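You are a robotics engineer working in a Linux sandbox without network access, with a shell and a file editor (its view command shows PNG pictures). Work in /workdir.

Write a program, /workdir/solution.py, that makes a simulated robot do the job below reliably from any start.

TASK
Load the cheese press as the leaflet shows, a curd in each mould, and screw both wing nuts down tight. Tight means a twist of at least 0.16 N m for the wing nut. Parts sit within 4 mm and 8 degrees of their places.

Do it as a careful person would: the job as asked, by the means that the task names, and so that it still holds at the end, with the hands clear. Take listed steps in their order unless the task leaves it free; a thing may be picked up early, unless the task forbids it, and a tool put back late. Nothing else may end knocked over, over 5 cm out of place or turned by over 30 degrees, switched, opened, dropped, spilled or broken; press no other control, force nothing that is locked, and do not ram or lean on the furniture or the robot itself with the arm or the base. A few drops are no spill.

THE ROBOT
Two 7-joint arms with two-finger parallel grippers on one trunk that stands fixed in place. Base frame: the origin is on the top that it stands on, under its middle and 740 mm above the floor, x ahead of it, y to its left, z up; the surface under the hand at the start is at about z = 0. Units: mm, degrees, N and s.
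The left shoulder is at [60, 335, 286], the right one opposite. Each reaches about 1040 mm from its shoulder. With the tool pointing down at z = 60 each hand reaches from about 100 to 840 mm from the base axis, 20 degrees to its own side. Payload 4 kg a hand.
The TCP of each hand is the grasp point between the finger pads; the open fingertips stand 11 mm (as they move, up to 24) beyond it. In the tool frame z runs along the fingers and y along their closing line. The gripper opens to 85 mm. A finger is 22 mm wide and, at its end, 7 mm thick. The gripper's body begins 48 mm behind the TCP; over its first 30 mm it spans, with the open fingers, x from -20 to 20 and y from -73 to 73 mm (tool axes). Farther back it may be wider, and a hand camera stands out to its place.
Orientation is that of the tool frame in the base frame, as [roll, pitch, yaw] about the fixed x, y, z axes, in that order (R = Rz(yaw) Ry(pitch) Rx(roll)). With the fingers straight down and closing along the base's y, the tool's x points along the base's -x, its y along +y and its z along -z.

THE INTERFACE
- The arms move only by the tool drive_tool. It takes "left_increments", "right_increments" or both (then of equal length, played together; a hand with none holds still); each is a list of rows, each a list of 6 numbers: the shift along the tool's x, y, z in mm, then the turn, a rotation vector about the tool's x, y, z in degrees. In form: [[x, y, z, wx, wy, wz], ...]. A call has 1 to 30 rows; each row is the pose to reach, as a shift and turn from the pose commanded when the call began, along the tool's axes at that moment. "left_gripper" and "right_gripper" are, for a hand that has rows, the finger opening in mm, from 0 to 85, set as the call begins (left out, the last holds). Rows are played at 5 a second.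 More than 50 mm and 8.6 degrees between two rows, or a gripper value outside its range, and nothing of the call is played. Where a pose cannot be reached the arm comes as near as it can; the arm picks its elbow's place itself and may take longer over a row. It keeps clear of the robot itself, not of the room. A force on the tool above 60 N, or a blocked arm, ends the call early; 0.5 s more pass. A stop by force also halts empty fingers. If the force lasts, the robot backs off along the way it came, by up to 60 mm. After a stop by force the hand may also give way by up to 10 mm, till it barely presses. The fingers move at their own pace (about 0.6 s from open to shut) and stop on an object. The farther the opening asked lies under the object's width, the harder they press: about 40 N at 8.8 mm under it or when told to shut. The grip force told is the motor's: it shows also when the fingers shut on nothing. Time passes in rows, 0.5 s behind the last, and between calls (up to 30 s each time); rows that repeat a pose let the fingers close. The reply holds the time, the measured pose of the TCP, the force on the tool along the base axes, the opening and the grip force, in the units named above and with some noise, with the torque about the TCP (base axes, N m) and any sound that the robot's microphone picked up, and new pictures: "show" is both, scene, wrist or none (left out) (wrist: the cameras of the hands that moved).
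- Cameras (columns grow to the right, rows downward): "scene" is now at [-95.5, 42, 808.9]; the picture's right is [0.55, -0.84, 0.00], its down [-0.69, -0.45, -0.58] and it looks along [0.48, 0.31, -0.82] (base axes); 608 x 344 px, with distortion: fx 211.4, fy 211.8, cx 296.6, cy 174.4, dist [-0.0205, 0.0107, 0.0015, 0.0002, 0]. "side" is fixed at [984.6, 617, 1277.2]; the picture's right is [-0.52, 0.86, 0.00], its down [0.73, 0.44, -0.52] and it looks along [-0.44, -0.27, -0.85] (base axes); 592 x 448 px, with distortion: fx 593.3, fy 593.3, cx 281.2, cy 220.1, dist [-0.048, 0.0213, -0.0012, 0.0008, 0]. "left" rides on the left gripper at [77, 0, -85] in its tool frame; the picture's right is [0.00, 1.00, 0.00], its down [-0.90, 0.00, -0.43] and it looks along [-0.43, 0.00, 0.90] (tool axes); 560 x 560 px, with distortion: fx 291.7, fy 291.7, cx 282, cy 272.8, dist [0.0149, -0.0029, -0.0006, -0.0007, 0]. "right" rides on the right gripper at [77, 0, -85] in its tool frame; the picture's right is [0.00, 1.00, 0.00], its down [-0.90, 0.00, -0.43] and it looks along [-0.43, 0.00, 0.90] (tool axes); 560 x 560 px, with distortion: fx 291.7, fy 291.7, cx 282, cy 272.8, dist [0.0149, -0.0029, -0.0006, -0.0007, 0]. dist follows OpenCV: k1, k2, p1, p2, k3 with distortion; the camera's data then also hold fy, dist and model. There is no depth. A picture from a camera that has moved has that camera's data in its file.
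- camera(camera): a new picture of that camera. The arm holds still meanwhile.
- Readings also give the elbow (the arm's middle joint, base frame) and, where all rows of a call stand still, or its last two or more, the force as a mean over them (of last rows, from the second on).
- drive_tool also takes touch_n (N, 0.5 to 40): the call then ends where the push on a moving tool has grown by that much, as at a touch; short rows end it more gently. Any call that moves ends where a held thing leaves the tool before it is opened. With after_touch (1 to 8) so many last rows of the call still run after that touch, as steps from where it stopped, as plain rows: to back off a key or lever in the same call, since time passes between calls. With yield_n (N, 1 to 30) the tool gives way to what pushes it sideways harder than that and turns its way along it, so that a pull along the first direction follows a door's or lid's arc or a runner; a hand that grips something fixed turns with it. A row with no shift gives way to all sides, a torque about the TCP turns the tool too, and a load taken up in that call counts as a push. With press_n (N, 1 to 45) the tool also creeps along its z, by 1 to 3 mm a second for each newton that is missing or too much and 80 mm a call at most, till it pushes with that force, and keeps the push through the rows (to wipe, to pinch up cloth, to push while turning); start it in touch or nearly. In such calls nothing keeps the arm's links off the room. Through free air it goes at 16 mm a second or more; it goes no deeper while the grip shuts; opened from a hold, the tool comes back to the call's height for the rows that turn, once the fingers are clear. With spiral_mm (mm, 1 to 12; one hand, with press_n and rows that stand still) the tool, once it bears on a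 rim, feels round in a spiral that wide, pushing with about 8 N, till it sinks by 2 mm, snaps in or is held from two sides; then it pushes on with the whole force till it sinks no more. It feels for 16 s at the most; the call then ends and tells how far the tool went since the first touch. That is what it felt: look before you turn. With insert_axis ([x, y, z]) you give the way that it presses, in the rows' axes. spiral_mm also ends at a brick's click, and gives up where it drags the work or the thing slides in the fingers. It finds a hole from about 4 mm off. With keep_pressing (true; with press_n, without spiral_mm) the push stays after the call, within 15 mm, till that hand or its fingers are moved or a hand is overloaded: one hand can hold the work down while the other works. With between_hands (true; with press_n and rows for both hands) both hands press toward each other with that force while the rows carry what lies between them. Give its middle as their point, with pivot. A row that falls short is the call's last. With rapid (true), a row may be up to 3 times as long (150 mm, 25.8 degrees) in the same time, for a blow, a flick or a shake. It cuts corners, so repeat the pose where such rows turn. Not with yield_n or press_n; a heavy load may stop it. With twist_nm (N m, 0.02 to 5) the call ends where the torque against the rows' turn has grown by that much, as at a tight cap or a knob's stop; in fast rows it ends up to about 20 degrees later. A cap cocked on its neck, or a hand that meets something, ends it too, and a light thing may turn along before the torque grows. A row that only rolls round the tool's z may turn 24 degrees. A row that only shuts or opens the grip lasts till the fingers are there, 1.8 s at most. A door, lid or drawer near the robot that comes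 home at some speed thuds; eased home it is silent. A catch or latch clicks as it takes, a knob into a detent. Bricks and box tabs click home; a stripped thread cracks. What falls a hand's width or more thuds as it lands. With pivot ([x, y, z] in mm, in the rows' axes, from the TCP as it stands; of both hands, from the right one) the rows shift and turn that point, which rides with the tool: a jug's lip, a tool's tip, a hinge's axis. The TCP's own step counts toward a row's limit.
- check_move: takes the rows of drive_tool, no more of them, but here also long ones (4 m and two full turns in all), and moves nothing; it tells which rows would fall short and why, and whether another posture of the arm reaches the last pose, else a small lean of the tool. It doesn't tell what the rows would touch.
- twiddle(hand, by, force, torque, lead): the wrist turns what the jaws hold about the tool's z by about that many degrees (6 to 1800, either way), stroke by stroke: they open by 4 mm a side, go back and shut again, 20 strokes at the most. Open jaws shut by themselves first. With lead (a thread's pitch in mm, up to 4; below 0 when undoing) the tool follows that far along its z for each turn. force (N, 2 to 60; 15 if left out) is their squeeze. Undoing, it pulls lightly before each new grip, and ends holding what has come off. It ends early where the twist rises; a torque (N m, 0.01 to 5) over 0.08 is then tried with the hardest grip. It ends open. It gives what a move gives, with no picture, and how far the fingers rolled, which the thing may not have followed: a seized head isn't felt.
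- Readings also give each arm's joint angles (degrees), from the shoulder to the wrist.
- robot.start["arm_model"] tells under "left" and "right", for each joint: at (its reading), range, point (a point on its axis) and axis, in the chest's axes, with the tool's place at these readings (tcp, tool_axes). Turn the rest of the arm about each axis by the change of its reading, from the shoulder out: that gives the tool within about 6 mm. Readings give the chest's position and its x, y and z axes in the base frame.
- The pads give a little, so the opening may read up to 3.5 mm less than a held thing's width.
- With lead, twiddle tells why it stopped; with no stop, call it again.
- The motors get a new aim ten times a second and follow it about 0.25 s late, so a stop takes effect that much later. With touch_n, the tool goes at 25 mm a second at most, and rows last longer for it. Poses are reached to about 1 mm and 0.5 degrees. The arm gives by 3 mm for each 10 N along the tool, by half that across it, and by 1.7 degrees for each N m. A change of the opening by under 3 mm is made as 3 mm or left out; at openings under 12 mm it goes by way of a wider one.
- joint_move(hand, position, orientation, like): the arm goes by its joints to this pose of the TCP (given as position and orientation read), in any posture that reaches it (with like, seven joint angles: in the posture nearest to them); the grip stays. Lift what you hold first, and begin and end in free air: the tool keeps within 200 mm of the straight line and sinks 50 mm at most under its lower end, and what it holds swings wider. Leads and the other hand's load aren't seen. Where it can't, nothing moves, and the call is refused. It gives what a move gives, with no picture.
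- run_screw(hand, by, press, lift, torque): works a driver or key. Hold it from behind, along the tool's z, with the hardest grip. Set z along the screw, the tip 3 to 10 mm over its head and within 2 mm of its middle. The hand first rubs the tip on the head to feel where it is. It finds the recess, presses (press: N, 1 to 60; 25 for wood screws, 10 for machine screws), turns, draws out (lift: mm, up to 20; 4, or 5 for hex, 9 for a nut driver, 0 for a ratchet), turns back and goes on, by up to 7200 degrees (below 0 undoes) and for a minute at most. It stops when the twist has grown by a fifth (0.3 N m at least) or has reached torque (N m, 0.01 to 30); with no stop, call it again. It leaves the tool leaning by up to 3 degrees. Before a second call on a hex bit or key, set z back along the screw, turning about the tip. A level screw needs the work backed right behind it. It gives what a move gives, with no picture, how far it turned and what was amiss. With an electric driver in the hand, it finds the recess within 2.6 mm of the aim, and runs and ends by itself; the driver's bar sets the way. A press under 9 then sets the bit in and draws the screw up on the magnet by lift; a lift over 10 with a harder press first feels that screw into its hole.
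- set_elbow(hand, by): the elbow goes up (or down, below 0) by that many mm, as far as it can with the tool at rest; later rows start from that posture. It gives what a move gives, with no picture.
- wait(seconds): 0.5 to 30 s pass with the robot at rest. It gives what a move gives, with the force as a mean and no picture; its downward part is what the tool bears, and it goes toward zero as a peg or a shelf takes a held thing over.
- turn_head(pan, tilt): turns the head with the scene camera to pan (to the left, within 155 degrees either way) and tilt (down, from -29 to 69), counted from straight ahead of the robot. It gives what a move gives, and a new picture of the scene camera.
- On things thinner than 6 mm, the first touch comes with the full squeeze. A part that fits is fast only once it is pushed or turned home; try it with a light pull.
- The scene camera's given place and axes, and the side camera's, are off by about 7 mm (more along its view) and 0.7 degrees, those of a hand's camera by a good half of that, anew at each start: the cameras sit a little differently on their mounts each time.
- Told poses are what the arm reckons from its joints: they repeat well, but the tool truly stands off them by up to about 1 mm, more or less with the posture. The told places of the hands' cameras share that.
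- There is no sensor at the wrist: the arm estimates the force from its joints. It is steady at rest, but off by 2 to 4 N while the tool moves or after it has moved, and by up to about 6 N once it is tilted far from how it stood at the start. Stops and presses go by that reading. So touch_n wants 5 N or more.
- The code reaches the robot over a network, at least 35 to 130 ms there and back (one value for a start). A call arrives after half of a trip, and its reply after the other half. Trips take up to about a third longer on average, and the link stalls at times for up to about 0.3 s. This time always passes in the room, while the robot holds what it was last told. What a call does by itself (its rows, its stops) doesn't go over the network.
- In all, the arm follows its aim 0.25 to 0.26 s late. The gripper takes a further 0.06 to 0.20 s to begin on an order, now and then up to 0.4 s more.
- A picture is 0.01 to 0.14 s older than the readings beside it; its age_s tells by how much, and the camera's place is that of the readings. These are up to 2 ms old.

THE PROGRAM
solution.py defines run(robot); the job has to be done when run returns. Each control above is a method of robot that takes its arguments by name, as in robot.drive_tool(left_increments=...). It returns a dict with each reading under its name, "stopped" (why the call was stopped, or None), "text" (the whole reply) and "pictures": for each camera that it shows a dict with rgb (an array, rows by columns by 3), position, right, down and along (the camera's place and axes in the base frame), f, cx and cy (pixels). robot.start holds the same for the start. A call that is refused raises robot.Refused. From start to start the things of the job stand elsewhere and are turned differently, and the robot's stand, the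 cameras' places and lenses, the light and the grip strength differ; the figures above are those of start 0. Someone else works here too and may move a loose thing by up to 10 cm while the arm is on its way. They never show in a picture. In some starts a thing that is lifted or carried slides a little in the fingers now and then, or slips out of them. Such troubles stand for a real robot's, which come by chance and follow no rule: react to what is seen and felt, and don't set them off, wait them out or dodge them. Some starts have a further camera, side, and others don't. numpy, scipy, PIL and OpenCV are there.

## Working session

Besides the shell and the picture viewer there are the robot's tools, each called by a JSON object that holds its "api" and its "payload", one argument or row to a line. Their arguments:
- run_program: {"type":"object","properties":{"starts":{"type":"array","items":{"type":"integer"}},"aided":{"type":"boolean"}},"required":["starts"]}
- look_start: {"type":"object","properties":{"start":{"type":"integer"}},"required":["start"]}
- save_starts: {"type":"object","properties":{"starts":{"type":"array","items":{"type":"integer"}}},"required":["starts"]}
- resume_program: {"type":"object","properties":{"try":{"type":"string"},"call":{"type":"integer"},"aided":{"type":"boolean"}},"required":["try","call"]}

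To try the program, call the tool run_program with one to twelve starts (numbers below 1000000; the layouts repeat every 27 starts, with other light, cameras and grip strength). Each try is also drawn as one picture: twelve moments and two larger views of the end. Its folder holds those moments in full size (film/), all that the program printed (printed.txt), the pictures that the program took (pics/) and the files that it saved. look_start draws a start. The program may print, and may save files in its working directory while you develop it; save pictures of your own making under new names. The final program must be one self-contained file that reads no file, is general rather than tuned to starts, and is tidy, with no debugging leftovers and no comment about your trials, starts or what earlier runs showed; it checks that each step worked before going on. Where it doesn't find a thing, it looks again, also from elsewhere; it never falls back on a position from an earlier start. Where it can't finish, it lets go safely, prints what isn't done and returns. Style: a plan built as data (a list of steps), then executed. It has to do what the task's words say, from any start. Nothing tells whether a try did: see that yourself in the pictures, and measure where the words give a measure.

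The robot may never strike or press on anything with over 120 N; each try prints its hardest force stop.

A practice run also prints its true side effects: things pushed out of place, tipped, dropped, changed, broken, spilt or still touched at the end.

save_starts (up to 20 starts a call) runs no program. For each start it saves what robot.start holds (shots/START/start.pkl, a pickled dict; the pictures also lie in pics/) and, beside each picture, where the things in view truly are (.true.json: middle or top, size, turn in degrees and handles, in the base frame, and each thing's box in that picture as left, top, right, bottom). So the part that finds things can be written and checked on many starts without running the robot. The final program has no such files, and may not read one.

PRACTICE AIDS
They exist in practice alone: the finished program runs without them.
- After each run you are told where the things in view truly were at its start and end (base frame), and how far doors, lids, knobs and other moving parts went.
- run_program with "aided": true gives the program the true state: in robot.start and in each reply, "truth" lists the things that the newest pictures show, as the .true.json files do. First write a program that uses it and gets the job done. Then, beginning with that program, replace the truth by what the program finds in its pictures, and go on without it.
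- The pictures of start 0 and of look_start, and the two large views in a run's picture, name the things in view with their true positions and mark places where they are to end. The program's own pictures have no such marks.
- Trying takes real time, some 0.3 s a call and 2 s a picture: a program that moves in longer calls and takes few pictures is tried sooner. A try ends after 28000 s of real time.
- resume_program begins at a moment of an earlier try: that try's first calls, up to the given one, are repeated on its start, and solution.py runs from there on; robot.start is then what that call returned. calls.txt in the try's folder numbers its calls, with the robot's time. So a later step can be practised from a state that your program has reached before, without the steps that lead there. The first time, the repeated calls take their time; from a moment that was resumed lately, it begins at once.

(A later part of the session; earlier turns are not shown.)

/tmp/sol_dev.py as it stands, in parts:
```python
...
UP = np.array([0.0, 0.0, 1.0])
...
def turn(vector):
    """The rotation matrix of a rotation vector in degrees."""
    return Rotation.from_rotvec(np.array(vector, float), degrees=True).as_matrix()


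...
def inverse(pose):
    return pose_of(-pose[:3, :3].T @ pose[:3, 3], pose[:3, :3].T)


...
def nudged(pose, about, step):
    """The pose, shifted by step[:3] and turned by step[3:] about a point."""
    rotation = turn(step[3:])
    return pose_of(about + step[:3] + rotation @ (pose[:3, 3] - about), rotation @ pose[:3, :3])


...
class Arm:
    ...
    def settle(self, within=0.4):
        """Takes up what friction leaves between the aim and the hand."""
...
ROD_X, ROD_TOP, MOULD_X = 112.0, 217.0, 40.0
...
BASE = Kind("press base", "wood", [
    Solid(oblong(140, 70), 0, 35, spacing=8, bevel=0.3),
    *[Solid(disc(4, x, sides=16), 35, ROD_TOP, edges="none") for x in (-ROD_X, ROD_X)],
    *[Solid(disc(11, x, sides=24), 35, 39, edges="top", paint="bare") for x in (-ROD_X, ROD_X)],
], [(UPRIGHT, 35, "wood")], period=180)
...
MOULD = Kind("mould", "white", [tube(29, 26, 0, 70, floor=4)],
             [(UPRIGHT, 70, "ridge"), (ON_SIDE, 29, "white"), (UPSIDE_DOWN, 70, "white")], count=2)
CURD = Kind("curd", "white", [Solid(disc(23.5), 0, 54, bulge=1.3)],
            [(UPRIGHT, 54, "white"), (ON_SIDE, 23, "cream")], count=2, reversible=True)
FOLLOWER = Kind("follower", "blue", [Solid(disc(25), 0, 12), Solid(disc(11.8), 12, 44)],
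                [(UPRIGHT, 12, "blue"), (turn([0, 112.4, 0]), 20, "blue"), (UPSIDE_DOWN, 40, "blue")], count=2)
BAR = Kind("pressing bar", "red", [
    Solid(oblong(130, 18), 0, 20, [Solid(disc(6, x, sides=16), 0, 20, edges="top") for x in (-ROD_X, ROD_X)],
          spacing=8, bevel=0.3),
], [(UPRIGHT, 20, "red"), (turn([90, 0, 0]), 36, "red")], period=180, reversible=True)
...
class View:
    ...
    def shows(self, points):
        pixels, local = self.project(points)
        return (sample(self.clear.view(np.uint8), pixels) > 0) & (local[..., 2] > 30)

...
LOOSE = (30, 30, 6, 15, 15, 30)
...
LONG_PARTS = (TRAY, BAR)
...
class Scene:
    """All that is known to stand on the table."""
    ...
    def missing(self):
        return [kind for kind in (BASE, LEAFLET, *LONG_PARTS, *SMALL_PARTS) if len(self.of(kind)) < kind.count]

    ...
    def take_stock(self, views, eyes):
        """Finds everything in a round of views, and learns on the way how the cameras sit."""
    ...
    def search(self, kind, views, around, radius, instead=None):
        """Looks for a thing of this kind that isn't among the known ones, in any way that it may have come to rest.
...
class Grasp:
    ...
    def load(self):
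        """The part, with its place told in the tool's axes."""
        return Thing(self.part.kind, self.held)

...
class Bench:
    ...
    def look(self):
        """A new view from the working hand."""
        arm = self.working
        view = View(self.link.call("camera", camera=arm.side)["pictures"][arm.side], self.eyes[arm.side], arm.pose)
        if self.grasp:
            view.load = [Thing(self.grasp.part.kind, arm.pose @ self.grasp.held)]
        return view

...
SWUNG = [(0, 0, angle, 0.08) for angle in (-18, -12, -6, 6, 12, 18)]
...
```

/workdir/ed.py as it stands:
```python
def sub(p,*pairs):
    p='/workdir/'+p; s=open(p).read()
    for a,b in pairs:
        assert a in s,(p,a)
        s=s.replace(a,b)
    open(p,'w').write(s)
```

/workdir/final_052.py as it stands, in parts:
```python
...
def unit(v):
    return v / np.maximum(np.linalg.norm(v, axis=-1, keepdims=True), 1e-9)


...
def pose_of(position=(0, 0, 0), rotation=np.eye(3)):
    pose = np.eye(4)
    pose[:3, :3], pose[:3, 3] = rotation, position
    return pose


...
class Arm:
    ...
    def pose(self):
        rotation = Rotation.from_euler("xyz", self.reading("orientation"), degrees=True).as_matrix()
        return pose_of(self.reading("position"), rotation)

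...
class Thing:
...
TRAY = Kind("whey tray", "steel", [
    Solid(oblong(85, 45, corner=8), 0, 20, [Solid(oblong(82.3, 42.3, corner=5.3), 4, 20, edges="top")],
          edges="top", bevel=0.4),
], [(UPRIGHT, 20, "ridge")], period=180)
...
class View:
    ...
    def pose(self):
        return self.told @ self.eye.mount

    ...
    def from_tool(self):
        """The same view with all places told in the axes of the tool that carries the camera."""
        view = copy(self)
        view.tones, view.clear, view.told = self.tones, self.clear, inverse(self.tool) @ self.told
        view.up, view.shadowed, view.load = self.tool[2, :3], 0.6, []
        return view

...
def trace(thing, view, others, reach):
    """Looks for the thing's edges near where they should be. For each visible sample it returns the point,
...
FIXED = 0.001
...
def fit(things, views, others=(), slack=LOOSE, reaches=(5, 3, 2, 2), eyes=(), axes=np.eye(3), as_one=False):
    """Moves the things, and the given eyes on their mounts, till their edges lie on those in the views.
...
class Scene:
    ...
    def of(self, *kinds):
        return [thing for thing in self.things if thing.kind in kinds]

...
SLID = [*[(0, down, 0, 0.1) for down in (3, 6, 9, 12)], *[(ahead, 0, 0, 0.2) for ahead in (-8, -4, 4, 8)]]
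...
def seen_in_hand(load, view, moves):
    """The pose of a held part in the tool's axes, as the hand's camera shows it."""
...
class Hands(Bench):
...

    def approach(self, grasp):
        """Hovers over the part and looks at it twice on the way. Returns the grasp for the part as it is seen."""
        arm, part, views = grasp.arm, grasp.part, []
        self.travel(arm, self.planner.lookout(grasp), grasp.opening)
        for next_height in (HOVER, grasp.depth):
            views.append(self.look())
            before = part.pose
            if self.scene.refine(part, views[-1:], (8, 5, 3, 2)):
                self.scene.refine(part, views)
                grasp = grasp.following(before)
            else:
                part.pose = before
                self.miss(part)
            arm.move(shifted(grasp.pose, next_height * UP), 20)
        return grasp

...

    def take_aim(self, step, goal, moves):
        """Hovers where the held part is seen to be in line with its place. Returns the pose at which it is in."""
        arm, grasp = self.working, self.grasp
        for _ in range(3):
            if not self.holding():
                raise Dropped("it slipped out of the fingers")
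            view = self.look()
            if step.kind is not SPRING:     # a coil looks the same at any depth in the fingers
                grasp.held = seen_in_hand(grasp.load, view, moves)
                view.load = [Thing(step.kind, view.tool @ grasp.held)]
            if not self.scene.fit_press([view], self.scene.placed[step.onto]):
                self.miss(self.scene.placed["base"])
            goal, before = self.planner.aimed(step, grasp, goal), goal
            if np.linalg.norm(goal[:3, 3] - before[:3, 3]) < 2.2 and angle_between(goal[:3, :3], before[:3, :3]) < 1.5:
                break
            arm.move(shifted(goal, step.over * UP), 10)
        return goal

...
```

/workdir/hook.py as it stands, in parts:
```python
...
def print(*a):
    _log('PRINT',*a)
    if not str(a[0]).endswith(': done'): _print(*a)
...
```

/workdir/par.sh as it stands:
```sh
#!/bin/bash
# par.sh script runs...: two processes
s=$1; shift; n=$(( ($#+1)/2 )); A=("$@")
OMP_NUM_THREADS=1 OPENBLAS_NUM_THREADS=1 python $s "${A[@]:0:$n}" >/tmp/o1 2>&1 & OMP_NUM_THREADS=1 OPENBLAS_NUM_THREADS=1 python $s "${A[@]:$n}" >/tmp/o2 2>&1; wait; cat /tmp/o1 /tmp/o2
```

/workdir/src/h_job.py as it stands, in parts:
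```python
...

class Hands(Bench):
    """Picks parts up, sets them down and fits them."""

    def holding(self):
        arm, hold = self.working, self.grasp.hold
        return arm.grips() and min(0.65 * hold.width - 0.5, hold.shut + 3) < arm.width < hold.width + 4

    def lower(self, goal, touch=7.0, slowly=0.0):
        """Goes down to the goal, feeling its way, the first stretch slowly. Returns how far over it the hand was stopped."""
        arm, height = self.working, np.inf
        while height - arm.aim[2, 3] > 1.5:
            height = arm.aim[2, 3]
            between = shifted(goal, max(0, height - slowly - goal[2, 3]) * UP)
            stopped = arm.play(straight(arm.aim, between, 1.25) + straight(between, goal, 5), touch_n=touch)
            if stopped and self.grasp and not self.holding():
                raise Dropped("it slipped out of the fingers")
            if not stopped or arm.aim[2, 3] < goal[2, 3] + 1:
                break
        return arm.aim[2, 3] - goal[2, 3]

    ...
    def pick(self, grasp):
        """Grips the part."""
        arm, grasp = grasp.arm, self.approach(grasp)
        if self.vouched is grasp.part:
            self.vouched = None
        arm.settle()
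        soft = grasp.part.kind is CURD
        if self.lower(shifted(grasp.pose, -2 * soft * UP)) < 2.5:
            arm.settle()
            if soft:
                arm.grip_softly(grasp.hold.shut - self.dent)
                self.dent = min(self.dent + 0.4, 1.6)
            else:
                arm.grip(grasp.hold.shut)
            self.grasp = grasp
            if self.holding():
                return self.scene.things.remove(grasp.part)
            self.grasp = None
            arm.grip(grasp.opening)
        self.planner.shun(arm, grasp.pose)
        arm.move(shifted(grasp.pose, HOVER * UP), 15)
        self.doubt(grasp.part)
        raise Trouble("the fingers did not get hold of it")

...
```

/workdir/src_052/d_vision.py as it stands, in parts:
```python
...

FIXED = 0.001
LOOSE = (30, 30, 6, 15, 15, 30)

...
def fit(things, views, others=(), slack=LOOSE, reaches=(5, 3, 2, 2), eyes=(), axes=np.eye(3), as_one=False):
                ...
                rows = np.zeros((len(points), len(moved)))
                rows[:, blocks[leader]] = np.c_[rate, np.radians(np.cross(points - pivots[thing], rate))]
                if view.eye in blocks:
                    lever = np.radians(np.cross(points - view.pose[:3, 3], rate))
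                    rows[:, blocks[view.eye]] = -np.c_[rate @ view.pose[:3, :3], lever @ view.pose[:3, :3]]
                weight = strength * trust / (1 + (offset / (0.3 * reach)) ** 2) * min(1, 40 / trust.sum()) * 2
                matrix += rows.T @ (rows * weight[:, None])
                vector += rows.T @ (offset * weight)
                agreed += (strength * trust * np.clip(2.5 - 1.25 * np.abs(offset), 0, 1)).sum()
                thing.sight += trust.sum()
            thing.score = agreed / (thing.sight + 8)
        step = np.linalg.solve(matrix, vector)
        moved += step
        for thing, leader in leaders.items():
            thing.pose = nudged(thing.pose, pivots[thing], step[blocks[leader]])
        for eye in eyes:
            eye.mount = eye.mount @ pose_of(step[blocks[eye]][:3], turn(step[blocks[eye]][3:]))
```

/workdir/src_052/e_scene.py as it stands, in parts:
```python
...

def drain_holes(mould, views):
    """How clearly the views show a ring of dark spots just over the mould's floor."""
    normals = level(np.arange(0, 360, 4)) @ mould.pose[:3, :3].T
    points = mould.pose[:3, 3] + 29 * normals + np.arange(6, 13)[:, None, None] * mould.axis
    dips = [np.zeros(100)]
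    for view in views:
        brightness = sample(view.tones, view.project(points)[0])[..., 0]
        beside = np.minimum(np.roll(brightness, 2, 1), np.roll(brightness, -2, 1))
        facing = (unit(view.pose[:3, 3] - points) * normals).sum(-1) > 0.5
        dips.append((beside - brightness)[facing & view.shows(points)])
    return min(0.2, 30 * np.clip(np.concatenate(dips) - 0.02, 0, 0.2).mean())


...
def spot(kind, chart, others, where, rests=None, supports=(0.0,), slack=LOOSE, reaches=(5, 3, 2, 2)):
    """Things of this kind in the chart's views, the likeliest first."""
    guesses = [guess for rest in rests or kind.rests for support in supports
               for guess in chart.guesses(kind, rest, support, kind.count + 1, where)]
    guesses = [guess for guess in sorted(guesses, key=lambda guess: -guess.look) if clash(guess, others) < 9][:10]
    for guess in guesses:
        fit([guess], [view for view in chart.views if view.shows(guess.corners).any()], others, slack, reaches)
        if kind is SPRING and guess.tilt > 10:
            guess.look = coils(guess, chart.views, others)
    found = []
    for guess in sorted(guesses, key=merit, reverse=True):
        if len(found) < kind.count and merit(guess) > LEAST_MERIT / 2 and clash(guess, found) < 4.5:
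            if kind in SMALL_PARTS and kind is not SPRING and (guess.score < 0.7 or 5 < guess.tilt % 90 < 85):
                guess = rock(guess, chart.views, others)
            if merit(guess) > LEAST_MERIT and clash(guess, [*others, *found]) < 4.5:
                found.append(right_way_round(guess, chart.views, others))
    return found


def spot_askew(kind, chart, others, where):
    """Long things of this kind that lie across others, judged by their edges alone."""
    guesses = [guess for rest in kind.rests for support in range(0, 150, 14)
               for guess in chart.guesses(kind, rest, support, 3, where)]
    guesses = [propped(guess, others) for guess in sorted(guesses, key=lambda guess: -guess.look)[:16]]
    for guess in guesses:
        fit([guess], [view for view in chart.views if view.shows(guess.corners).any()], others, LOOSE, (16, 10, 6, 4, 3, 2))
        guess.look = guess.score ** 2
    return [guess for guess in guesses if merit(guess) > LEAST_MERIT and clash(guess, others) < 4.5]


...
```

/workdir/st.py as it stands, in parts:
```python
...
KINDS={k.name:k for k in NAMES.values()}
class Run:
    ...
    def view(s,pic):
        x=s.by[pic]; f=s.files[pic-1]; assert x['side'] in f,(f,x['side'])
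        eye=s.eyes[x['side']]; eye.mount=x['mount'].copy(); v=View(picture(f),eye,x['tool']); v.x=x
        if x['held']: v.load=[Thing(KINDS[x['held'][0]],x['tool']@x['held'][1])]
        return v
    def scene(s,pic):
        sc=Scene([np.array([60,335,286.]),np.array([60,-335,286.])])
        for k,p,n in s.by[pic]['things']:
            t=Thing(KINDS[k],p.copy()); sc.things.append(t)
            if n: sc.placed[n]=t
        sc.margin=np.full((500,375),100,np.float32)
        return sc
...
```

View /tmp/m.png

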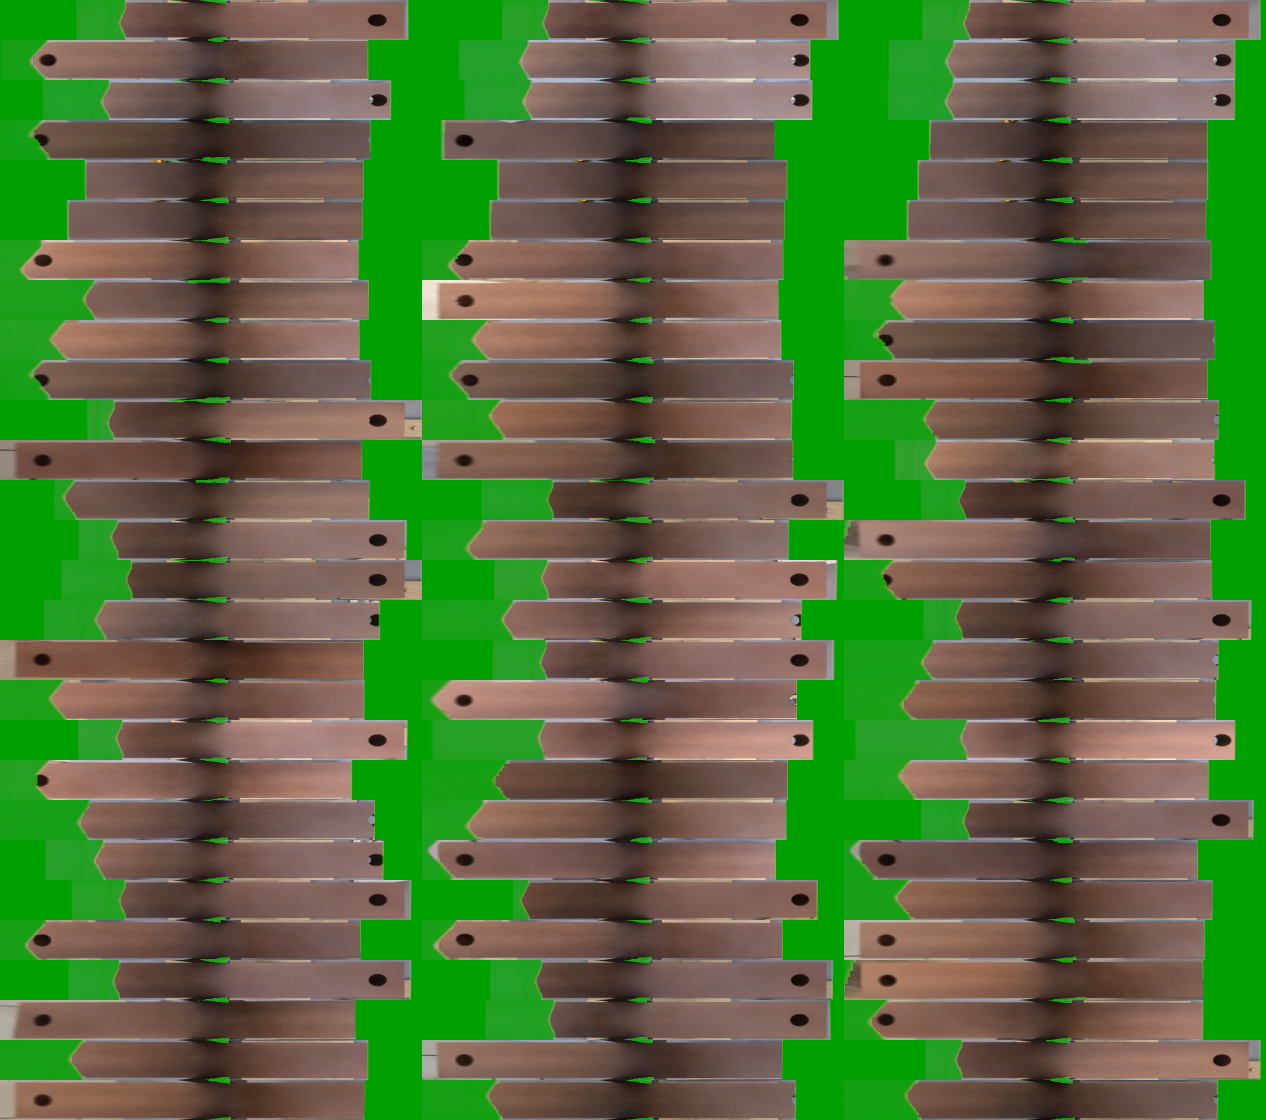

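```bash
cd /workdir && cat > lw3.py <<'E'
import pickle,numpy as np
np.set_printoptions(suppress=True,precision=2,linewidth=200)
D=pickle.load(open('/tmp/strips.pkl','rb')); X=np.arange(-140,141,1.)
P=[];H=[]
def prof(o):
    T=o['T'][[6,16,26]]; S=o['S'][[6,16,26]].all(0)
    c=((np.minimum(T[0],T[2])-T[1])[:,:2]*[1,4]).max(1)
    return c,S
def shift(c,S,x):
    s=np.arange(-100,101.)
    d=np.abs(np.abs(x-s[:,None])-112)
    spot=np.clip(c/0.25-1,0,1)
    cost=(((d<4)*(1-spot)+((d>8)&(np.abs(x-s[:,None])<126))*spot)*S).sum(1)+np.abs(s)/50
    return s[cost.argmin()],cost[100]-cost.min()
for o in D:
    c,S=prof(o); d=np.abs(np.abs(X)-112)
    P.append((c[S&(np.abs(X)<100)].max(),o['name']))
    if (S&(d<4)).sum()>4: H.append((np.median(c[S&(d<4)]),c[S&(d<4)].min(),o['name']))
print(sorted(P)[-5:]); print(len(H),sorted(H)[:6])
r=[(shift(*prof(o),X),o['name']) for o in D]; print([x for x in r if x[0][0]])
for true in (-60,-30,-15,-8,8,15,30,60):
    f=np.array([shift(*prof(o),X+true)[0] for o in D]); print(true,'flagged',np.mean(np.abs(f)>4).round(2),'right',np.mean(np.abs(f-true)<5).round(2))
E
python lw3.py
```

```text
[(np.float64(0.22796416282653809), '046_start158:60'), (np.float64(0.23884665966033936), '045_start151:52'), (np.float64(0.24914729595184326), '044_start139:56'), (np.float64(0.2716127634048462), '037_start84:52'), (np.float64(0.2847120761871338), '037_start91:54')]
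67 [(np.float64(1.0465989410877228), np.float64(0.8887655735015869), '046_start156:58'), (np.float64(1.295178771018982), np.float64(1.151745080947876), '041_start130:82'), (np.float64(1.3062965869903564), np.float64(1.0362355709075928), '045_start152:56'), (np.float64(1.3200949430465698), np.float64(1.0492346286773682), '024_start53:57'), (np.float64(1.357879400253296), np.float64(1.287405252456665), '040_start122:59'), (np.float64(1.368658423423767), np.float64(1.0442559719085693), '045_start150:69')]
[((np.float64(1.0), np.float64(0.98)), '024_start44:59'), ((np.float64(1.0), np.float64(0.98)), '031_start45:1'), ((np.float64(1.0), np.float64(0.5082764434814453)), '045_start148:59')]
-60 flagged 1.0 right 0.8
-30 flagged 0.97 right 0.8
-15 flagged 0.88 right 0.8
-8 flagged 0.8 right 0.8
8 flagged 0.8 right 0.85
15 flagged 0.99 right 0.85
30 flagged 1.0 right 0.85
60 flagged 1.0 right 0.85
```

```bash
cd /workdir && sed -n 333,347p runs/053_start2057/calls.txt | tr '\n' ';'; cat > solution.py <<'E'
def run(robot):
    r = robot.camera(camera="right")
    print(r["right_position"], r["right_gripper_width"], [t for t in r["truth"] if "bar" in t["name"]])
E
sed -n 60,150p src/b_arm.py
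```

```text
333 518.4 s camera;334 520.0 s drive_tool;335 520.1 s camera;336 521.4 s drive_tool;337 522.2 s drive_tool;338 522.9 s drive_tool;339 523.8 s drive_tool;340 525.8 s drive_tool;341 526.6 s drive_tool;342 527.8 s drive_tool;343 529.2 s drive_tool;344 529.4 s check_move;345 532.3 s drive_tool;346 535.1 s drive_tool;347 535.2 s camera;        lift = np.arccos(np.clip((a * a + span ** 2 - b * b) / (2 * a * span), -1, 1))
        pitch = np.arccos(out[..., 2] / span) - lift
        bend = np.arccos(np.clip((span ** 2 - a * a - b * b) / (2 * a * b), -1, 1))
        ahead, slope = level(azimuth), (pitch + bend)[..., None]
        elbow = self.shoulder + a * (ahead * np.sin(pitch)[..., None] + UP * np.cos(pitch)[..., None])
        forearm = np.stack([ahead * np.cos(slope) - UP * np.sin(slope), level(azimuth + 90),
                            ahead * np.sin(slope) + UP * np.cos(slope)], -2)
        m = forearm @ poses[..., :3, :3]
        joints = [-self.mirror * np.radians(azimuth), pitch, np.zeros_like(pitch), bend,
                  self.mirror * np.arctan2(m[..., 1, 2], m[..., 0, 2]), np.arccos(np.clip(m[..., 2, 2], -1, 1)),
                  self.mirror * np.arctan2(-m[..., 2, 1], m[..., 2, 0])]
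        return np.degrees(np.stack(joints, -1)), elbow, span

    def ease(self, poses):
        """How far the poses lie inside the arm's limits, in degrees or the like; below 0 is out of reach."""
        joints, _, span = self.posture(poses)
        joints = np.abs(joints)
        radius = np.linalg.norm((self.wrist(poses) - self.shoulder)[..., :2], axis=-1)
        return np.min([(span - 250) / 2, (self.upper + self.fore - 6 - span) / 2, (radius - 130) / 2,
                       135 - joints[..., 0], 140 - joints[..., 4], 113 - joints[..., 5], joints[..., 5] - 8,
                       160 - joints[..., 6]], axis=0)

    def nearest(self, poses):
        """Which of the poses the hand is nearest to."""
        return (np.abs(np.array(poses) - self.pose) @ [100, 100, 100, 1]).sum(1).argmin()

    def rows(self, poses):
        steps = inverse(self.aim) @ np.array(poses)
        return np.hstack([steps[:, :3, 3], Rotation.from_matrix(steps[:, :3, :3]).as_rotvec(degrees=True)])

    def play(self, poses, opening=None, rest=1, **options):
        """Drives through the poses. Returns why the move was stopped, or None."""
        poses, false_alarms = list(poses) + [poses[-1]] * rest, 0
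        if opening is not None:
            self.opening = options[f"{self.side}_gripper"] = float(opening)
        while poses:
            rows = self.rows(poses[:30])
            wide = np.flatnonzero(np.linalg.norm(rows[:, 3:], axis=1) > 170)
            count = wide[0] if len(wide) else len(rows)
            reply = self.link.call("drive_tool", **{f"{self.side}_increments": rows[:count].tolist()}, **options)
            options.pop(f"{self.side}_gripper", None)
            if reply["stopped"]:
                self.aim, false_alarms = self.pose, false_alarms + 1
                if not (self.soft and LEFT_THE_TOOL in reply["stopped"] and false_alarms < 12 and self.grips()):
                    return reply["stopped"]
                here = self.nearest(poses[:count])
                poses = straight(self.aim, poses[here]) + poses[here + 1:]
                continue
            self.aim, poses = poses[count - 1], poses[count:]
            missed = np.linalg.norm(self.pose[:3, 3] - self.aim[:3, 3])
            if "press_n" in options:
                self.aim = shifted(self.aim, self.aim[:3, 2] * (inverse(self.aim) @ self.pose)[2, 3])
            elif missed > 6 + np.linalg.norm(rows[count - 1, :3]) / 100 or angle_between(self.pose[:3, :3], self.aim[:3, :3]) > 4:
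                self.aim = self.pose
                return f"the {self.side} arm fell short by {missed:.0f} mm"
        return None

    def follow(self, poses, opening=None, **options):
        """Drives through the poses, which is expected to go without a stop."""
        stopped = self.play(poses, opening, **options)
        if stopped:
            raise (Dropped if LEFT_THE_TOOL in stopped else Trouble)(stopped)

    def cruise(self, poses, opening=None):
        """Follows a long way in stages, making up for the hand's drift and the elbow's sag. Backs off if it is held up."""
        way = np.array([self.aim, *poses])
        for stage in np.array_split(way[1:], int(np.ceil(len(poses) / 14))):
            stopped = self.play(stage, opening)
            if stopped and LEFT_THE_TOOL in stopped:
                raise Dropped(stopped)
            if stopped:
                self.play(straight(self.aim, way[max(0, self.nearest(way) - 2)], 15), touch_n=15)
                raise Blocked(stopped)
            drift = self.pose[:3, 3] - self.aim[:3, 3]
            if np.linalg.norm(drift) > 1.5:
                self.aim = shifted(self.aim, drift)
            opening, sag = None, self.posture(self.aim)[1][2] - self.reading("elbow")[2]
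            if sag > 15:
                with suppress(Trouble):
                    self.link.call("set_elbow", hand=self.side, by=float(sag))

    def move(self, pose, step=45.0, opening=None):
        self.follow(straight(self.aim, pose, step), opening)

    def grip(self, opening):
        self.soft = False
        self.play([self.aim], opening)

    def grip_softly(self, opening):
        """Shuts the fingers on a soft thing as they begin to rise, so that they don't knead it on the table."""
        self.soft = True
```

{"api": "resume_program", "payload": {
  "try": "053_start2057",
  "call": 342,
  "aided": true
}}

```text
start 2057: the program crashed; ended at 528 s after 1 calls; force stops 0; side effects: cheese bar is still touched; picture: runs/054_start2057/film.png
truly, at the start (base frame, mm): cheese press base middle [550.0, -134.0, 109.0], turned 91.0 degrees; whey tray middle [202.0, -196.0, 10.0], turned 145.0 degrees; pressing bar middle [793.0, -164.0, 10.0], turned 7.0 degrees; cheese mould middle [17.0, 112.0, 35.0], turned -110.0 degrees; fresh curd middle [253.0, 108.0, 35.0], turned 131.0 degrees; cheese follower middle [422.0, 0.0, 22.0], turned -22.0 degrees; coil spring middle [396.0, -168.0, 20.0], turned 105.0 degrees; thick washer middle [698.0, -26.0, 12.0], turned -54.0 degrees; cheese mould middle [128.0, 19.0, 35.0], turned 28.0 degrees; fresh curd middle [438.0, 257.0, 27.0], turned -38.0 degrees; cheese follower middle [492.0, 150.0, 22.0], turned 129.0 degrees; coil spring middle [784.0, -95.0, 20.0], turned 9.0 degrees; thick washer middle [708.0, -261.0, 4.0], turned -103.0 degrees; wing nut middle [796.0, 20.0, 10.0], turned 8.0 degrees; wing nut middle [994.0, -93.0, 10.0], turned -88.0 degrees; slate board middle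 [201.0, 123.0, 4.0], turned -4.0 degrees
truly, at the end (base frame, mm): cheese press base middle [552.0, -135.0, 109.0], turned 92.0 degrees; whey tray middle [552.0, -135.0, 45.0], turned -88.0 degrees; pressing bar middle [844.0, -159.0, 10.0], turned 7.0 degrees; cheese mould middle [553.0, -175.0, 74.0], turned 5.0 degrees; fresh curd middle [549.0, -95.0, 70.0], turned 86.0 degrees; cheese follower middle [550.0, -95.0, 119.0], turned -37.0 degrees; coil spring middle [396.0, -168.0, 20.0], turned 105.0 degrees; thick washer middle [698.0, -26.0, 12.0], turned -54.0 degrees; cheese mould middle [550.0, -95.0, 74.0], turned -22.0 degrees; fresh curd middle [552.0, -176.0, 70.0], turned -78.0 degrees; cheese follower middle [552.0, -175.0, 119.0], turned 102.0 degrees; coil spring middle [784.0, -95.0, 20.0], turned 9.0 degrees; thick washer middle [708.0, -261.0, 4.0], turned -103.0 degrees; wing nut middle [796.0, 20.0, 10.0], turned 8.0 degrees; wing nut middle [994.0, -93.0, 10.0], turned -88.0 degrees; peg board middle [792.0, -50.0, 12.0], turned -6.0 degrees
Traceback (most recent call last):
  File "solution.py", line 3, in run
    print(r["right_position"], r["right_gripper_width"], [t for t in r["truth"] if "bar" in t["name"]])
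          ~^^^^^^^^^^^^^^^^^^
KeyError: 'right_position'
```

```bash
cd /workdir && cp final_052.py solution.py; grep -n "" runs/041_start128/log.txt | sed -n 2,30p | cut -c1-170; cat > lw4.py <<'E'
from st import *
def crosswise(t,v):
    tr=trace(t,v,(),2)
    if tr is None: return 0,0
    p,rate,off,s,trust=tr; w=trust*(np.abs(unit(rate)@t.pose[:3,0])>.7)
    return (w*s*np.clip(2.5-1.25*np.abs(off),0,1)).sum()/(w.sum()+8),w.sum()
A=[0,*range(16,100,6),*range(-16,-100,-6)]
for r in sys.argv[1:]:
    try: R=Run(r)
    except Exception as e: continue
    for x,y in zip(R.S,R.S[1:]):
        if x['by'][0]=='approach' and y['by'][0]=='take_aim' and KINDS[y['held'][0]] is TRAY:
          for z in (x,y):
            try: v=R.view(z['pic'])
            except Exception: continue
            if z is x: t=R.scene(x['pic']).of(TRAY)[0]
            else:
                t=Thing(TRAY,z['held'][1]); t.pose=seen_in_hand(t,v,SLID); v=v.from_tool()
            o=[]
            for a in A:
                s=replace(t,pose=t.pose@pose_of([a,0,0])); fit([s],[v],(),(3,.3,FIXED,FIXED,FIXED,FIXED),(8,5,3,2),axes=t.pose[:3,:3])
                o.append((s.score,*crosswise(s,v)))
            o=np.array(o); print(r.split('/')[-1],z['by'][0],*np.round([o[0,0],o[1:,0].max(),o[0,1],o[1:,1].max(),o[0,2]],2))
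E
./par.sh lw4.py $(ls -d runs/0[345]*/states.pkl | xargs -n1 dirname) > /tmp/lw.txt; python - <<'E'
import numpy as np
np.set_printoptions(suppress=True,precision=2)
L=[l.split() for l in open('/tmp/lw.txt')]
for k in('approach','take_aim'):
    a=np.array([list(map(float,l[2:])) for l in L if l[1]==k]); print(k,len(a))
    q=[0,2,10,50,90,100]
    print(' s0',np.percentile(a[:,0],q),'lead',np.percentile(a[:,0]-a[:,1],q)); print(' cross',np.percentile(a[:,2],q),'lead',np.percentile(a[:,2]-a[:,3],q))
E
```

```text
2:[41 p18 75s] ===== fit the tray
3:[41 p18 75s] plan left [257.4 483.2  10. ] tilt 0 hl [150.9  12. ] final hl [70.5 12. ] 1.43
4:[46 p19 101s]  refine whey tray 0.95 [-0.4 -0.1  0. ] tilt 0.00 err [-0.9  0.1 -0. ] ttilt 0 dyaw 0.0
5:[48 p20 103s]  refine whey tray 0.93 [ 0.3  0.1 -0. ] tilt 0.00 err [-0.7  0.2 -0. ] ttilt 0 dyaw 0.0
6:[57 p20 112s]  picked w 2.90 F 37.90 strain 14.51
7:[63 p21 122s]  hold 0.21 0.37 0.27 0.00 d [-2.8  0.8 13.3] rot [-4.8  0.5 -1. ] err [-94.9  -8.  -12.5] ttilt 1 dyaw 0.3
8:[63 p21 122s]  press True 0.63/0.63 0.63/0.63 press base d [ 0.5 -0.8] err [-0.4 -0.5  0. ] ttilt 0 dyaw 0.4
9:[65 p22 124s]  hold 0.23 0.40 0.28 0.00 d [-2.7  1.5 13.1] rot [-5.4  0.1 -1.1] err [-94.7  -7.5 -18.3] ttilt 6 dyaw -0.6
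10:[65 p22 124s]  press True 0.63/0.63 0.62/0.62 press base d [-0.2 -0. ] err [-0.6 -0.5  0. ] ttilt 0 dyaw 0.4
11:[67 p23 125s]  hold 0.25 0.49 0.27 0.00 d [-3.5  2.5 18.2] rot [-5.5  0.5 -1.1] err [-97.2  -6.4 -28.3] ttilt 11 dyaw -0.8
12:[67 p23 125s]  press True 0.63/0.63 0.63/0.63 press base d [0.3 0.5] err [-0.3  0.   0. ] ttilt 0 dyaw 0.4
13:[73 p23 132s]  lower {'slowly': 10} 0.00 F [-1.9, 1.0, 2.1]
14:[75 p23 140s]  lower {'slowly': 5} 0.00 F [-1.0, 1.0, -1.4]
15:[78 p24 143s]  press True 0.69/0.69 0.70/0.70 press base d [-0.2 -0.2] err [-0.5 -0.2  0. ] ttilt 0 dyaw 0.4
16:[78 p24 143s]  seated 1 0.10 [ 0.2 -0.1  0. ] err [-108.3    0.7   12. ] ttilt 23 dyaw -9.9
17:[85 p26 152s]  press True 0.82/0.82 0.82/0.82 press base d [-0.2  0.1] err [-0.8 -0.1  0. ] ttilt 0 dyaw 0.4
18:[85 p26 152s]  seated 3 0.13 [ 0.3 -0.2 -0. ] err [-108.4    0.7   12. ] ttilt 23 dyaw -9.9
19:[85 p26 152s]  askew 0.18 [-1.9  2.1  4.5] 22.56
20:[102 p29 190s]  search whey tray 3 160 None
21:[134 p34 260s]  search whey tray 8 330 None
22:[175 p51 330s]  search whey tray 25 900 None
23:[223 p73 407s]  search whey tray 47 900 None
24:[223 p73 407s] PRINT Stopped: the whey tray was not found. Not done: fit the tray, fit the first mould, fit the second mould, fit the first curd, fit the second curd, 
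25:[224 p73 417s] END cpu 48.76Traceback (most recent call last):
  File "<stdin>", line 5, in <module>
IndexError: list index out of range
```

```bash
cd /workdir && grep -v "approach\|take_aim" /tmp/lw.txt | head; python - <<'E'
import numpy as np
np.set_printoptions(suppress=True,precision=2)
L=[l.split() for l in open('/tmp/lw.txt')]; L=[l for l in L if len(l)==7]
for k in('approach','take_aim'):
    a=np.array([list(map(float,l[2:])) for l in L if l[1]==k]); print(k,len(a))
    if not len(a): continue
    q=[0,2,10,50,90,100]
    print(' s0',np.percentile(a[:,0],q),'lead',np.percentile(a[:,0]-a[:,1],q)); print(' cross',np.percentile(a[:,2],q),'lead',np.percentile(a[:,2]-a[:,3],q))
E
grep -n "^TRAY" -A6 src/c_shapes.py
```

```text
Traceback (most recent call last):
  File "/workdir/lw4.py", line 1, in <module>
    from st import *
  File "/workdir/st.py", line 1, in <module>
    from dev import *
  File "/workdir/dev.py", line 8, in <module>
    NAMES={'cheese follower':FOLLOWER,'cheese mould':MOULD,'cheese press base':BASE,'coil spring':SPRING,'fresh curd':CURD,'leaflet':LEAFLET,'pressing bar':BAR,'thick washer':WASHER,'whey tray':TRAY,'wing nut':NUT,'slate board':SLATE,'peg board':PEG_BOARD}
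                             ^^^^^^^^
NameError: name 'FOLLOWER' is not defined
approach 63
 s0 [0.8  0.83 0.87 0.92 0.94 0.95] lead [0.17 0.18 0.2  0.25 0.31 0.32]
 cross [0.46 0.46 0.54 0.73 0.83 0.84] lead [0.24 0.26 0.34 0.53 0.65 0.69]
take_aim 63
 s0 [0.55 0.56 0.63 0.71 0.78 0.82] lead [-0.13 -0.12 -0.05  0.03  0.16  0.22]
 cross [0.16 0.19 0.33 0.41 0.49 0.72] lead [-0.04  0.02  0.14  0.22  0.31  0.55]
194:TRAY = Kind("whey tray", "steel", [
195-    Solid(oblong(85, 45, corner=8), 0, 20, [Solid(oblong(82.3, 42.3, corner=5.3), 4, 20, edges="top")],
196-          edges="top", bevel=0.4),
197-], [(UPRIGHT, 20, "ridge")], period=180)
198-MOULD = Kind("mould", "white", [tube(29, 26, 0, 70, floor=4)],
199-             [(UPRIGHT, 70, "ridge"), (ON_SIDE, 29, "white"), (UPSIDE_DOWN, 70, "white")], count=2)
200-CURD = Kind("curd", "white", [Solid(disc(23.5), 0, 54, bulge=1.3)],
```

```bash
cd /workdir && cat > lw4.py <<'E'
from st import *
def crosswise(t,v):
    tr=trace(t,v,(),2)
    if tr is None: return 0,0
    p,rate,off,s,trust=tr; w=trust*(np.abs(unit(rate)@t.pose[:3,0])>.3)
    return (w*s*np.clip(2.5-1.25*np.abs(off),0,1)).sum(),w.sum()
A=np.arange(-100,101,4)
K={k:replace(k,paint='steel') for k in LONG_PARTS}
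out=[]
for r in sorted(glob.glob('runs/0[345]*/states.pkl')):
    r=r[:-11]
    try: R=Run(r)
    except Exception as e: continue
    for x,y in zip(R.S,R.S[1:]):
        if x['by'][0]=='approach' and y['by'][0]=='take_aim' and KINDS[y['held'][0]] in LONG_PARTS:
            k=KINDS[y['held'][0]]
            try: v=R.view(y['pic'])
            except Exception: continue
            t=Thing(k,y['held'][1]); t.pose=seen_in_hand(t,v,SLID+(SWUNG if k is BAR else [])); v=v.from_tool(); o=[]
            for a in A:
                s=Thing(K[k],t.pose@pose_of([a,0,0])); fit([s],[v],(),(3,*[FIXED]*5),(6,3),axes=t.pose[:3,:3])
                o.append(((inverse(t.pose)@s.pose)[0,3],*crosswise(s,v)))
            out.append((r,y['pic'],k.name,np.array(o)))
pickle.dump(out,open('/tmp/cw.pkl','wb'))
E
time python lw4.py; cat > lw5.py <<'E'
import pickle,numpy as np
np.set_printoptions(suppress=True,precision=1,linewidth=200)
D=pickle.load(open('/tmp/cw.pkl','rb'))
for k in('whey tray','pressing bar'):
  for c in (.15,.25,.35):
    L=[];W=[]
    for r,p,n,o in D:
        if n==k:
            net=o[:,1]-c*o[:,2]; z=np.abs(o[:,0])<5; L.append((net[z].max()-net[~z].max(),r[5:],p,o[net.argmax(),0].round())); W+=list(net.max()-net[np.abs(o[:,0])>25])
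    L.sort(); print(k,c,len(L),np.percentile([l[0] for l in L],[2,10,50]),[(round(float(a),1),b,float(d)) for a,b,_,d in L[:3]],'detect',[np.mean(np.array(W)>m).round(2).item() for m in(1.5,2.5,4)])
E
python lw5.py
```

```text
whey tray 0.15 110 [-1.3  2.2  7.9] [(-3.1, '037_start92', 7.0), (-2.3, '051_start167', 7.0), (-1.7, '044_start132', 84.0)] detect [1.0, 0.99, 0.98]
whey tray 0.25 110 [-1.8  2.1  7. ] [(-3.1, '037_start92', 7.0), (-2.1, '051_start167', 7.0), (-2.0, '044_start132', 84.0)] detect [0.99, 0.99, 0.98]
whey tray 0.35 110 [-3.   1.4  5.2] [(-4.0, '033_start81', -39.0), (-3.7, '044_start132', -23.0), (-3.1, '037_start92', 7.0)] detect [0.99, 0.98, 0.96]
pressing bar 0.15 85 [-0.3  0.3  6.6] [(-0.7, '046_start161', 13.0), (-0.3, '038_start94', -16.0), (-0.3, '038_start107', 12.0)] detect [1.0, 0.95, 0.8]
pressing bar 0.25 85 [0.  0.7 6.1] [(-0.0, '038_start94', -16.0), (0.0, '032_start70', -12.0), (0.0, '032_start87', -8.0)] detect [1.0, 1.0, 0.94]
pressing bar 0.35 85 [0.  0.5 5.7] [(0.0, '032_start70', -12.0), (0.0, '032_start87', -8.0), (0.0, '038_start94', -12.0)] detect [1.0, 1.0, 0.99]
real	0m47.701s
user	0m46.688s
sys	0m3.109s
```

```bash
cd /workdir && cat ed.py; python - <<'E'
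from ed import sub
sub('src/h_job.py',
('''class Hands(Bench):
''','''def moved_along(load, view):
    """Whether the ends and holes of a long part show it to lie farther along in the fingers than was meant."""
    close, kind, support = view.from_tool(), replace(load.kind, paint="steel"), []
    for ahead in (0, *range(14, 110, 6), *range(-14, -110, -6)):
        seen = Thing(kind, load.pose @ pose_of([ahead, 0, 0]))
        fit([seen], [close], (), (3, *[FIXED] * 5), (6, 3), axes=load.pose[:3, :3])
        _, rate, offset, strength, trust = trace(seen, close, (), 2) or (None, UP, 0, 0, 0)
        crosswise = trust * (np.abs(unit(rate) @ seen.pose[:3, 0]) > 0.3)
        support.append(np.sum(crosswise * (strength * agreement(offset) - 0.25)))
    return max(support) > support[0] + 3


class Hands(Bench):
'''),
('''        if self.vouched is grasp.part:
            self.vouched = None
        arm.settle()
''','''        in_doubt = grasp.part.kind in LONG_PARTS and grasp.part is not self.vouched
        if self.vouched is grasp.part:
            self.vouched = None
        arm.settle()
'''),
('''            if self.holding():
                return self.scene.things.remove(grasp.part)
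''','''            if self.holding() and not (in_doubt and moved_along(grasp.load, self.look())):
                return self.scene.things.remove(grasp.part)
'''),
('"the fingers did not get hold of it"','"the fingers did not get the right hold of it"'))
sub('src/d_vision.py',
('''FIXED = 0.001
''','''def agreement(offset):
    """How well an edge found so many pixels off bears out the expected one."""
    return np.clip(2.5 - 1.25 * np.abs(offset), 0, 1)


FIXED = 0.001
'''),
("(strength * trust * np.clip(2.5 - 1.25 * np.abs(offset), 0, 1))","(strength * trust * agreement(offset))"))
E
cat > t2057.py <<'E'
from dev import *
run='runs/053_start2057'
eyes,V=load(run,last=51)
sc=Scene([np.array([60,335,286.]),np.array([60,-335,286.])])
sc.take_stock(V,eyes.values())
print(len(sc.things),[k.name for k in sc.missing()])
base=sc.of(BASE)[0]; sc.placed['base']=base; base.pose=pose_of([552,-135,0],turn(92*UP))
tray=sc.of(TRAY)[0]; tray.pose=pose_of([552,-135,35],base.pose[:3,:3]); sc.placed['tray']=tray
for k,n,z in((MOULD,'mould',39),(CURD,'curd',43),(FOLLOWER,'follower',97)):
    m=sc.of(k); m[0].pose=pose_of([553,-174,z]); m[1].pose=pose_of([550,-95,z]); sc.placed['first '+n],sc.placed['second '+n]=m
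bar=sc.of(BAR)[0]
def views(*ns): return [load(run,eyes,n,n)[1][0] for n in ns]
if __name__=='__main__':
  v=views(389)[0]
  for y in(-135,-84): print('moved',y,moved_along(Thing(BAR,pose_of([552.5+(y+135)*-.03,y,242],turn(91.6*UP))),v))
  for ns in [(432,435,438),(428,432,435)]:
    W=views(*ns); t=time.time(); f=sc.search(BAR,W,np.array([552,-135,151.]),160,bar); print(ns,f and (f.score,f.look,f.middle,f.tilt),time.time()-t)
E
python t2057.py; cd runs/053_start2057/pics; python3 /workdir/mont.py /tmp/m.png 4 0.6 {428,432,435,438}_right.png
```

```text
def sub(p,*pairs):
    p='/workdir/'+p; s=open(p).read()
    for a,b in pairs:
        assert a in s,(p,a)
        s=s.replace(a,b)
    open(p,'w').write(s)
18 []
moved -135 True
moved -84 False
(432, 435, 438) None 20.927321672439575
(428, 432, 435) None 20.970211505889893
```

View /tmp/m.png

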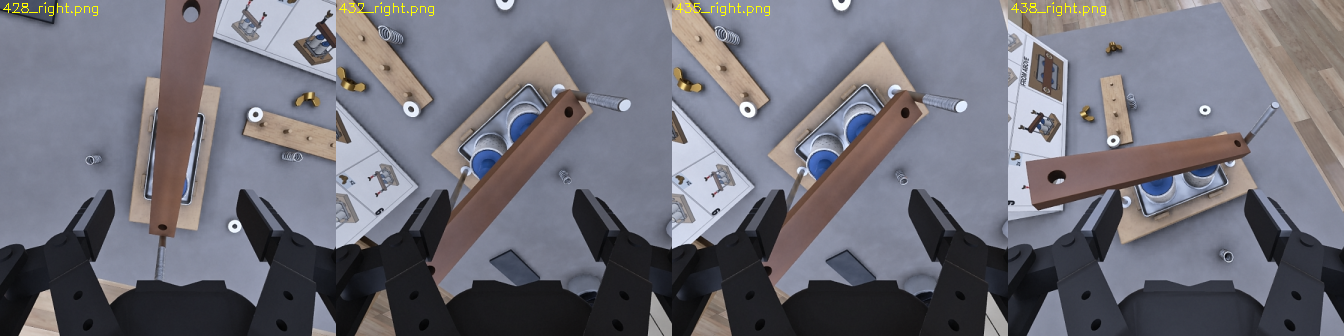

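```bash
cd /workdir && python - <<'E'
from ed import sub
sub('src/e_scene.py',
('''def spot_askew(kind, chart, others, where):
''','''def caught_on_rods(base):
    """The ways in which the bar may lie with one end on top of a rod."""
    level_bar = pose_of(ROD_TOP * UP)
    return [Thing(BAR, base.pose @ nudged(level_bar, np.array([side * ROD_X, 0, ROD_TOP]), np.r_[0, 0, 0, 0, -side * slope, 0]))
            for side, slope in product((-1, 1), (2, 9, 16, 23))]


def spot_askew(kind, chart, others, where):
'''),
('''key=lambda guess: -guess.look)[:16]]
''','''key=lambda guess: -guess.look)[:16]]
    guesses += [guess for other in others if kind is BAR and other.kind is BASE for guess in caught_on_rods(other)]
'''))
E
python t2057.py; cat drop2.py
```

```text
18 []
moved -135 True
moved -84 False
(432, 435, 438) (np.float64(0.6234231282591305), np.float64(0.38865639684840025), array([ 546.81, -131.35,  179.21]), 25.76889394027398) 21.582096099853516
(428, 432, 435) (np.float64(0.6511409638306214), np.float64(0.4239845547782706), array([ 547.27, -131.46,  180.15]), 26.09088415965351) 21.937944650650024

_travel=Bench.travel; _dropped=set(); _rng=np.random.default_rng()
def _t(self,arm,goal,opening=None):
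    g=self.grasp
    if g and _D.step not in _dropped and sys._getframe(1).f_code.co_name=='insert' and g.part.kind in LONG_PARTS:
        _dropped.add(_D.step); poses=self.way_to(goal,g.hold.width)
        if g.part.kind is TRAY:
            d=_rng.uniform(70,125); far=[p for p in poses if np.linalg.norm(p[:2,3]-goal[:2,3])>d]
            arm.follow(far); _log(' INJECT drop',g.part.kind.name,(arm.pose@g.held)[:3,3]); arm.grip(g.hold.width+14)
        else:
            top=shifted(arm.aim,50*UP); ax=(top@g.held)[:3,0]
            ends=[nudged(top,top[:3,3],np.r_[0,0,0,a*ax]) for a in(68,-68)]
            ok=[e for e in ends if arm.ease(np.array(straight(top,e))).min()>0 and self.planner.room(arm,straight(top,e),60).min()>0]
            if not ok: return _travel(self,arm,goal,opening)
            arm.follow(straight(arm.aim,top)+straight(top,ok[0])); _log(' INJECT roll'); arm.grip(80); arm.move(shifted(ok[0],-40*ok[0][:3,2])); arm.move(shifted(top,40*UP))
        raise Dropped('injected')
    return _travel(self,arm,goal,opening)
Bench.travel=_t
```

```bash
cd /workdir && python - <<'E'
from ed import sub
s=open('src/h_job.py').read(); a=s.index('def moved_along'); b=s.index('class Hands(Bench)')
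open('src/h_job.py','w').write(s[:a]+s[b:])
sub('src/h_job.py',
('''not (in_doubt and moved_along(grasp.load, self.look())):''','''not (in_doubt and self.held_off_centre()):'''),
('''    def lower(self, goal''','''    def held_off_centre(self):
        """Whether a long part is seen to lie farther along in the fingers than was meant."""
        load = self.grasp.load
        return np.linalg.norm((lined_up(load, [self.look().from_tool()], ()) - load.pose)[:3, 3]) > 10

    def lower(self, goal'''))
sub('src/e_scene.py',
('''def drain_holes(mould, views):
''','''def lined_up(thing, views, others):
    """The pose of a long thing, moved along its length where the brightness at its ends and holes clearly asks for that."""
    kind, tries = replace(thing.kind, paint="steel"), []
    for ahead in range(-108, 109, 6):
        seen, support = Thing(kind, thing.pose @ pose_of([ahead, 0, 0])), 0 if ahead else 3
        fit([seen], views, others, (3, *[FIXED] * 5), (6, 3), axes=thing.pose[:3, :3])
        for _, rate, offset, strength, trust in filter(None, (trace(seen, view, others, 2) for view in views)):
            crosswise = np.abs(unit(rate) @ seen.pose[:3, 0]) > 0.3
            support += (crosswise * trust * (strength * agreement(offset) - 0.25)).sum()
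        tries.append((support, seen.pose))
    return max(tries, key=lambda option: option[0])[1]


def drain_holes(mould, views):
'''),
('''    for guess in guesses:
        fit([guess], [view for view in chart.views if view.shows(guess.corners).any()], others, LOOSE, (16, 10, 6, 4, 3, 2))
        guess.look = guess.score ** 2
''','''    for guess in guesses:
        views = [view for view in chart.views if view.shows(guess.corners).any()]
        fit([guess], views, others, LOOSE, (16, 10, 6, 4, 3, 2))
        if guess.score > 0.5:
            guess.pose = lined_up(guess, views, others)
            fit([guess], views, others, LOOSE, (4, 3, 2))
        guess.look = guess.score ** 2
'''))
sub('t2057.py',("moved_along(Thing(BAR,pose_of([552.5+(y+135)*-.03,y,242],turn(91.6*UP))),v)","lined_up(Thing(BAR,pose_of([552.5+(y+135)*-.03,y,242],turn(91.6*UP))),[v],())[:3,3]"))
E
python t2057.py; cat > t128.py <<'E'
from st import *
R=Run('041_start128'); x=R.by[21]; v=R.view(21); load=Thing(TRAY,x['held'][1]); t=time.time()
print((inverse(load.pose)@lined_up(load,[v.from_tool()],()))[:3,3],time.time()-t)
sc=R.scene(29); W=[R.view(p) for p in(27,28,29)]; tr=sc.of(TRAY)[0]; t=time.time(); f=sc.search(TRAY,W,tr.middle,160,tr); print(f and (f.score,f.look,f.middle,f.tilt),R.true(29,tr)['centre'],time.time()-t)
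E
python t128.py
```

```text
18 []
moved -135 [551.04 -82.81 242.  ]
moved -84 [550.94 -82.8  242.  ]
(432, 435, 438) (np.float64(0.881785755154269), np.float64(0.7775461179929846), array([ 546.3 , -121.56,  183.85]), 25.825072011840078) 22.356960773468018
(428, 432, 435) (np.float64(0.8827027885213042), np.float64(0.7791642128632863), array([ 546.74, -121.67,  184.72]), 26.199008622403078) 22.415537357330322
[53.22  0.   -0.  ] 0.07728981971740723
(np.float64(0.884203105455862), np.float64(0.7818151316977903), array([422.45, 146.64,  32.1 ]), 22.285519954325085) [423.0, 146.0, 33.0] 10.084198713302612
```

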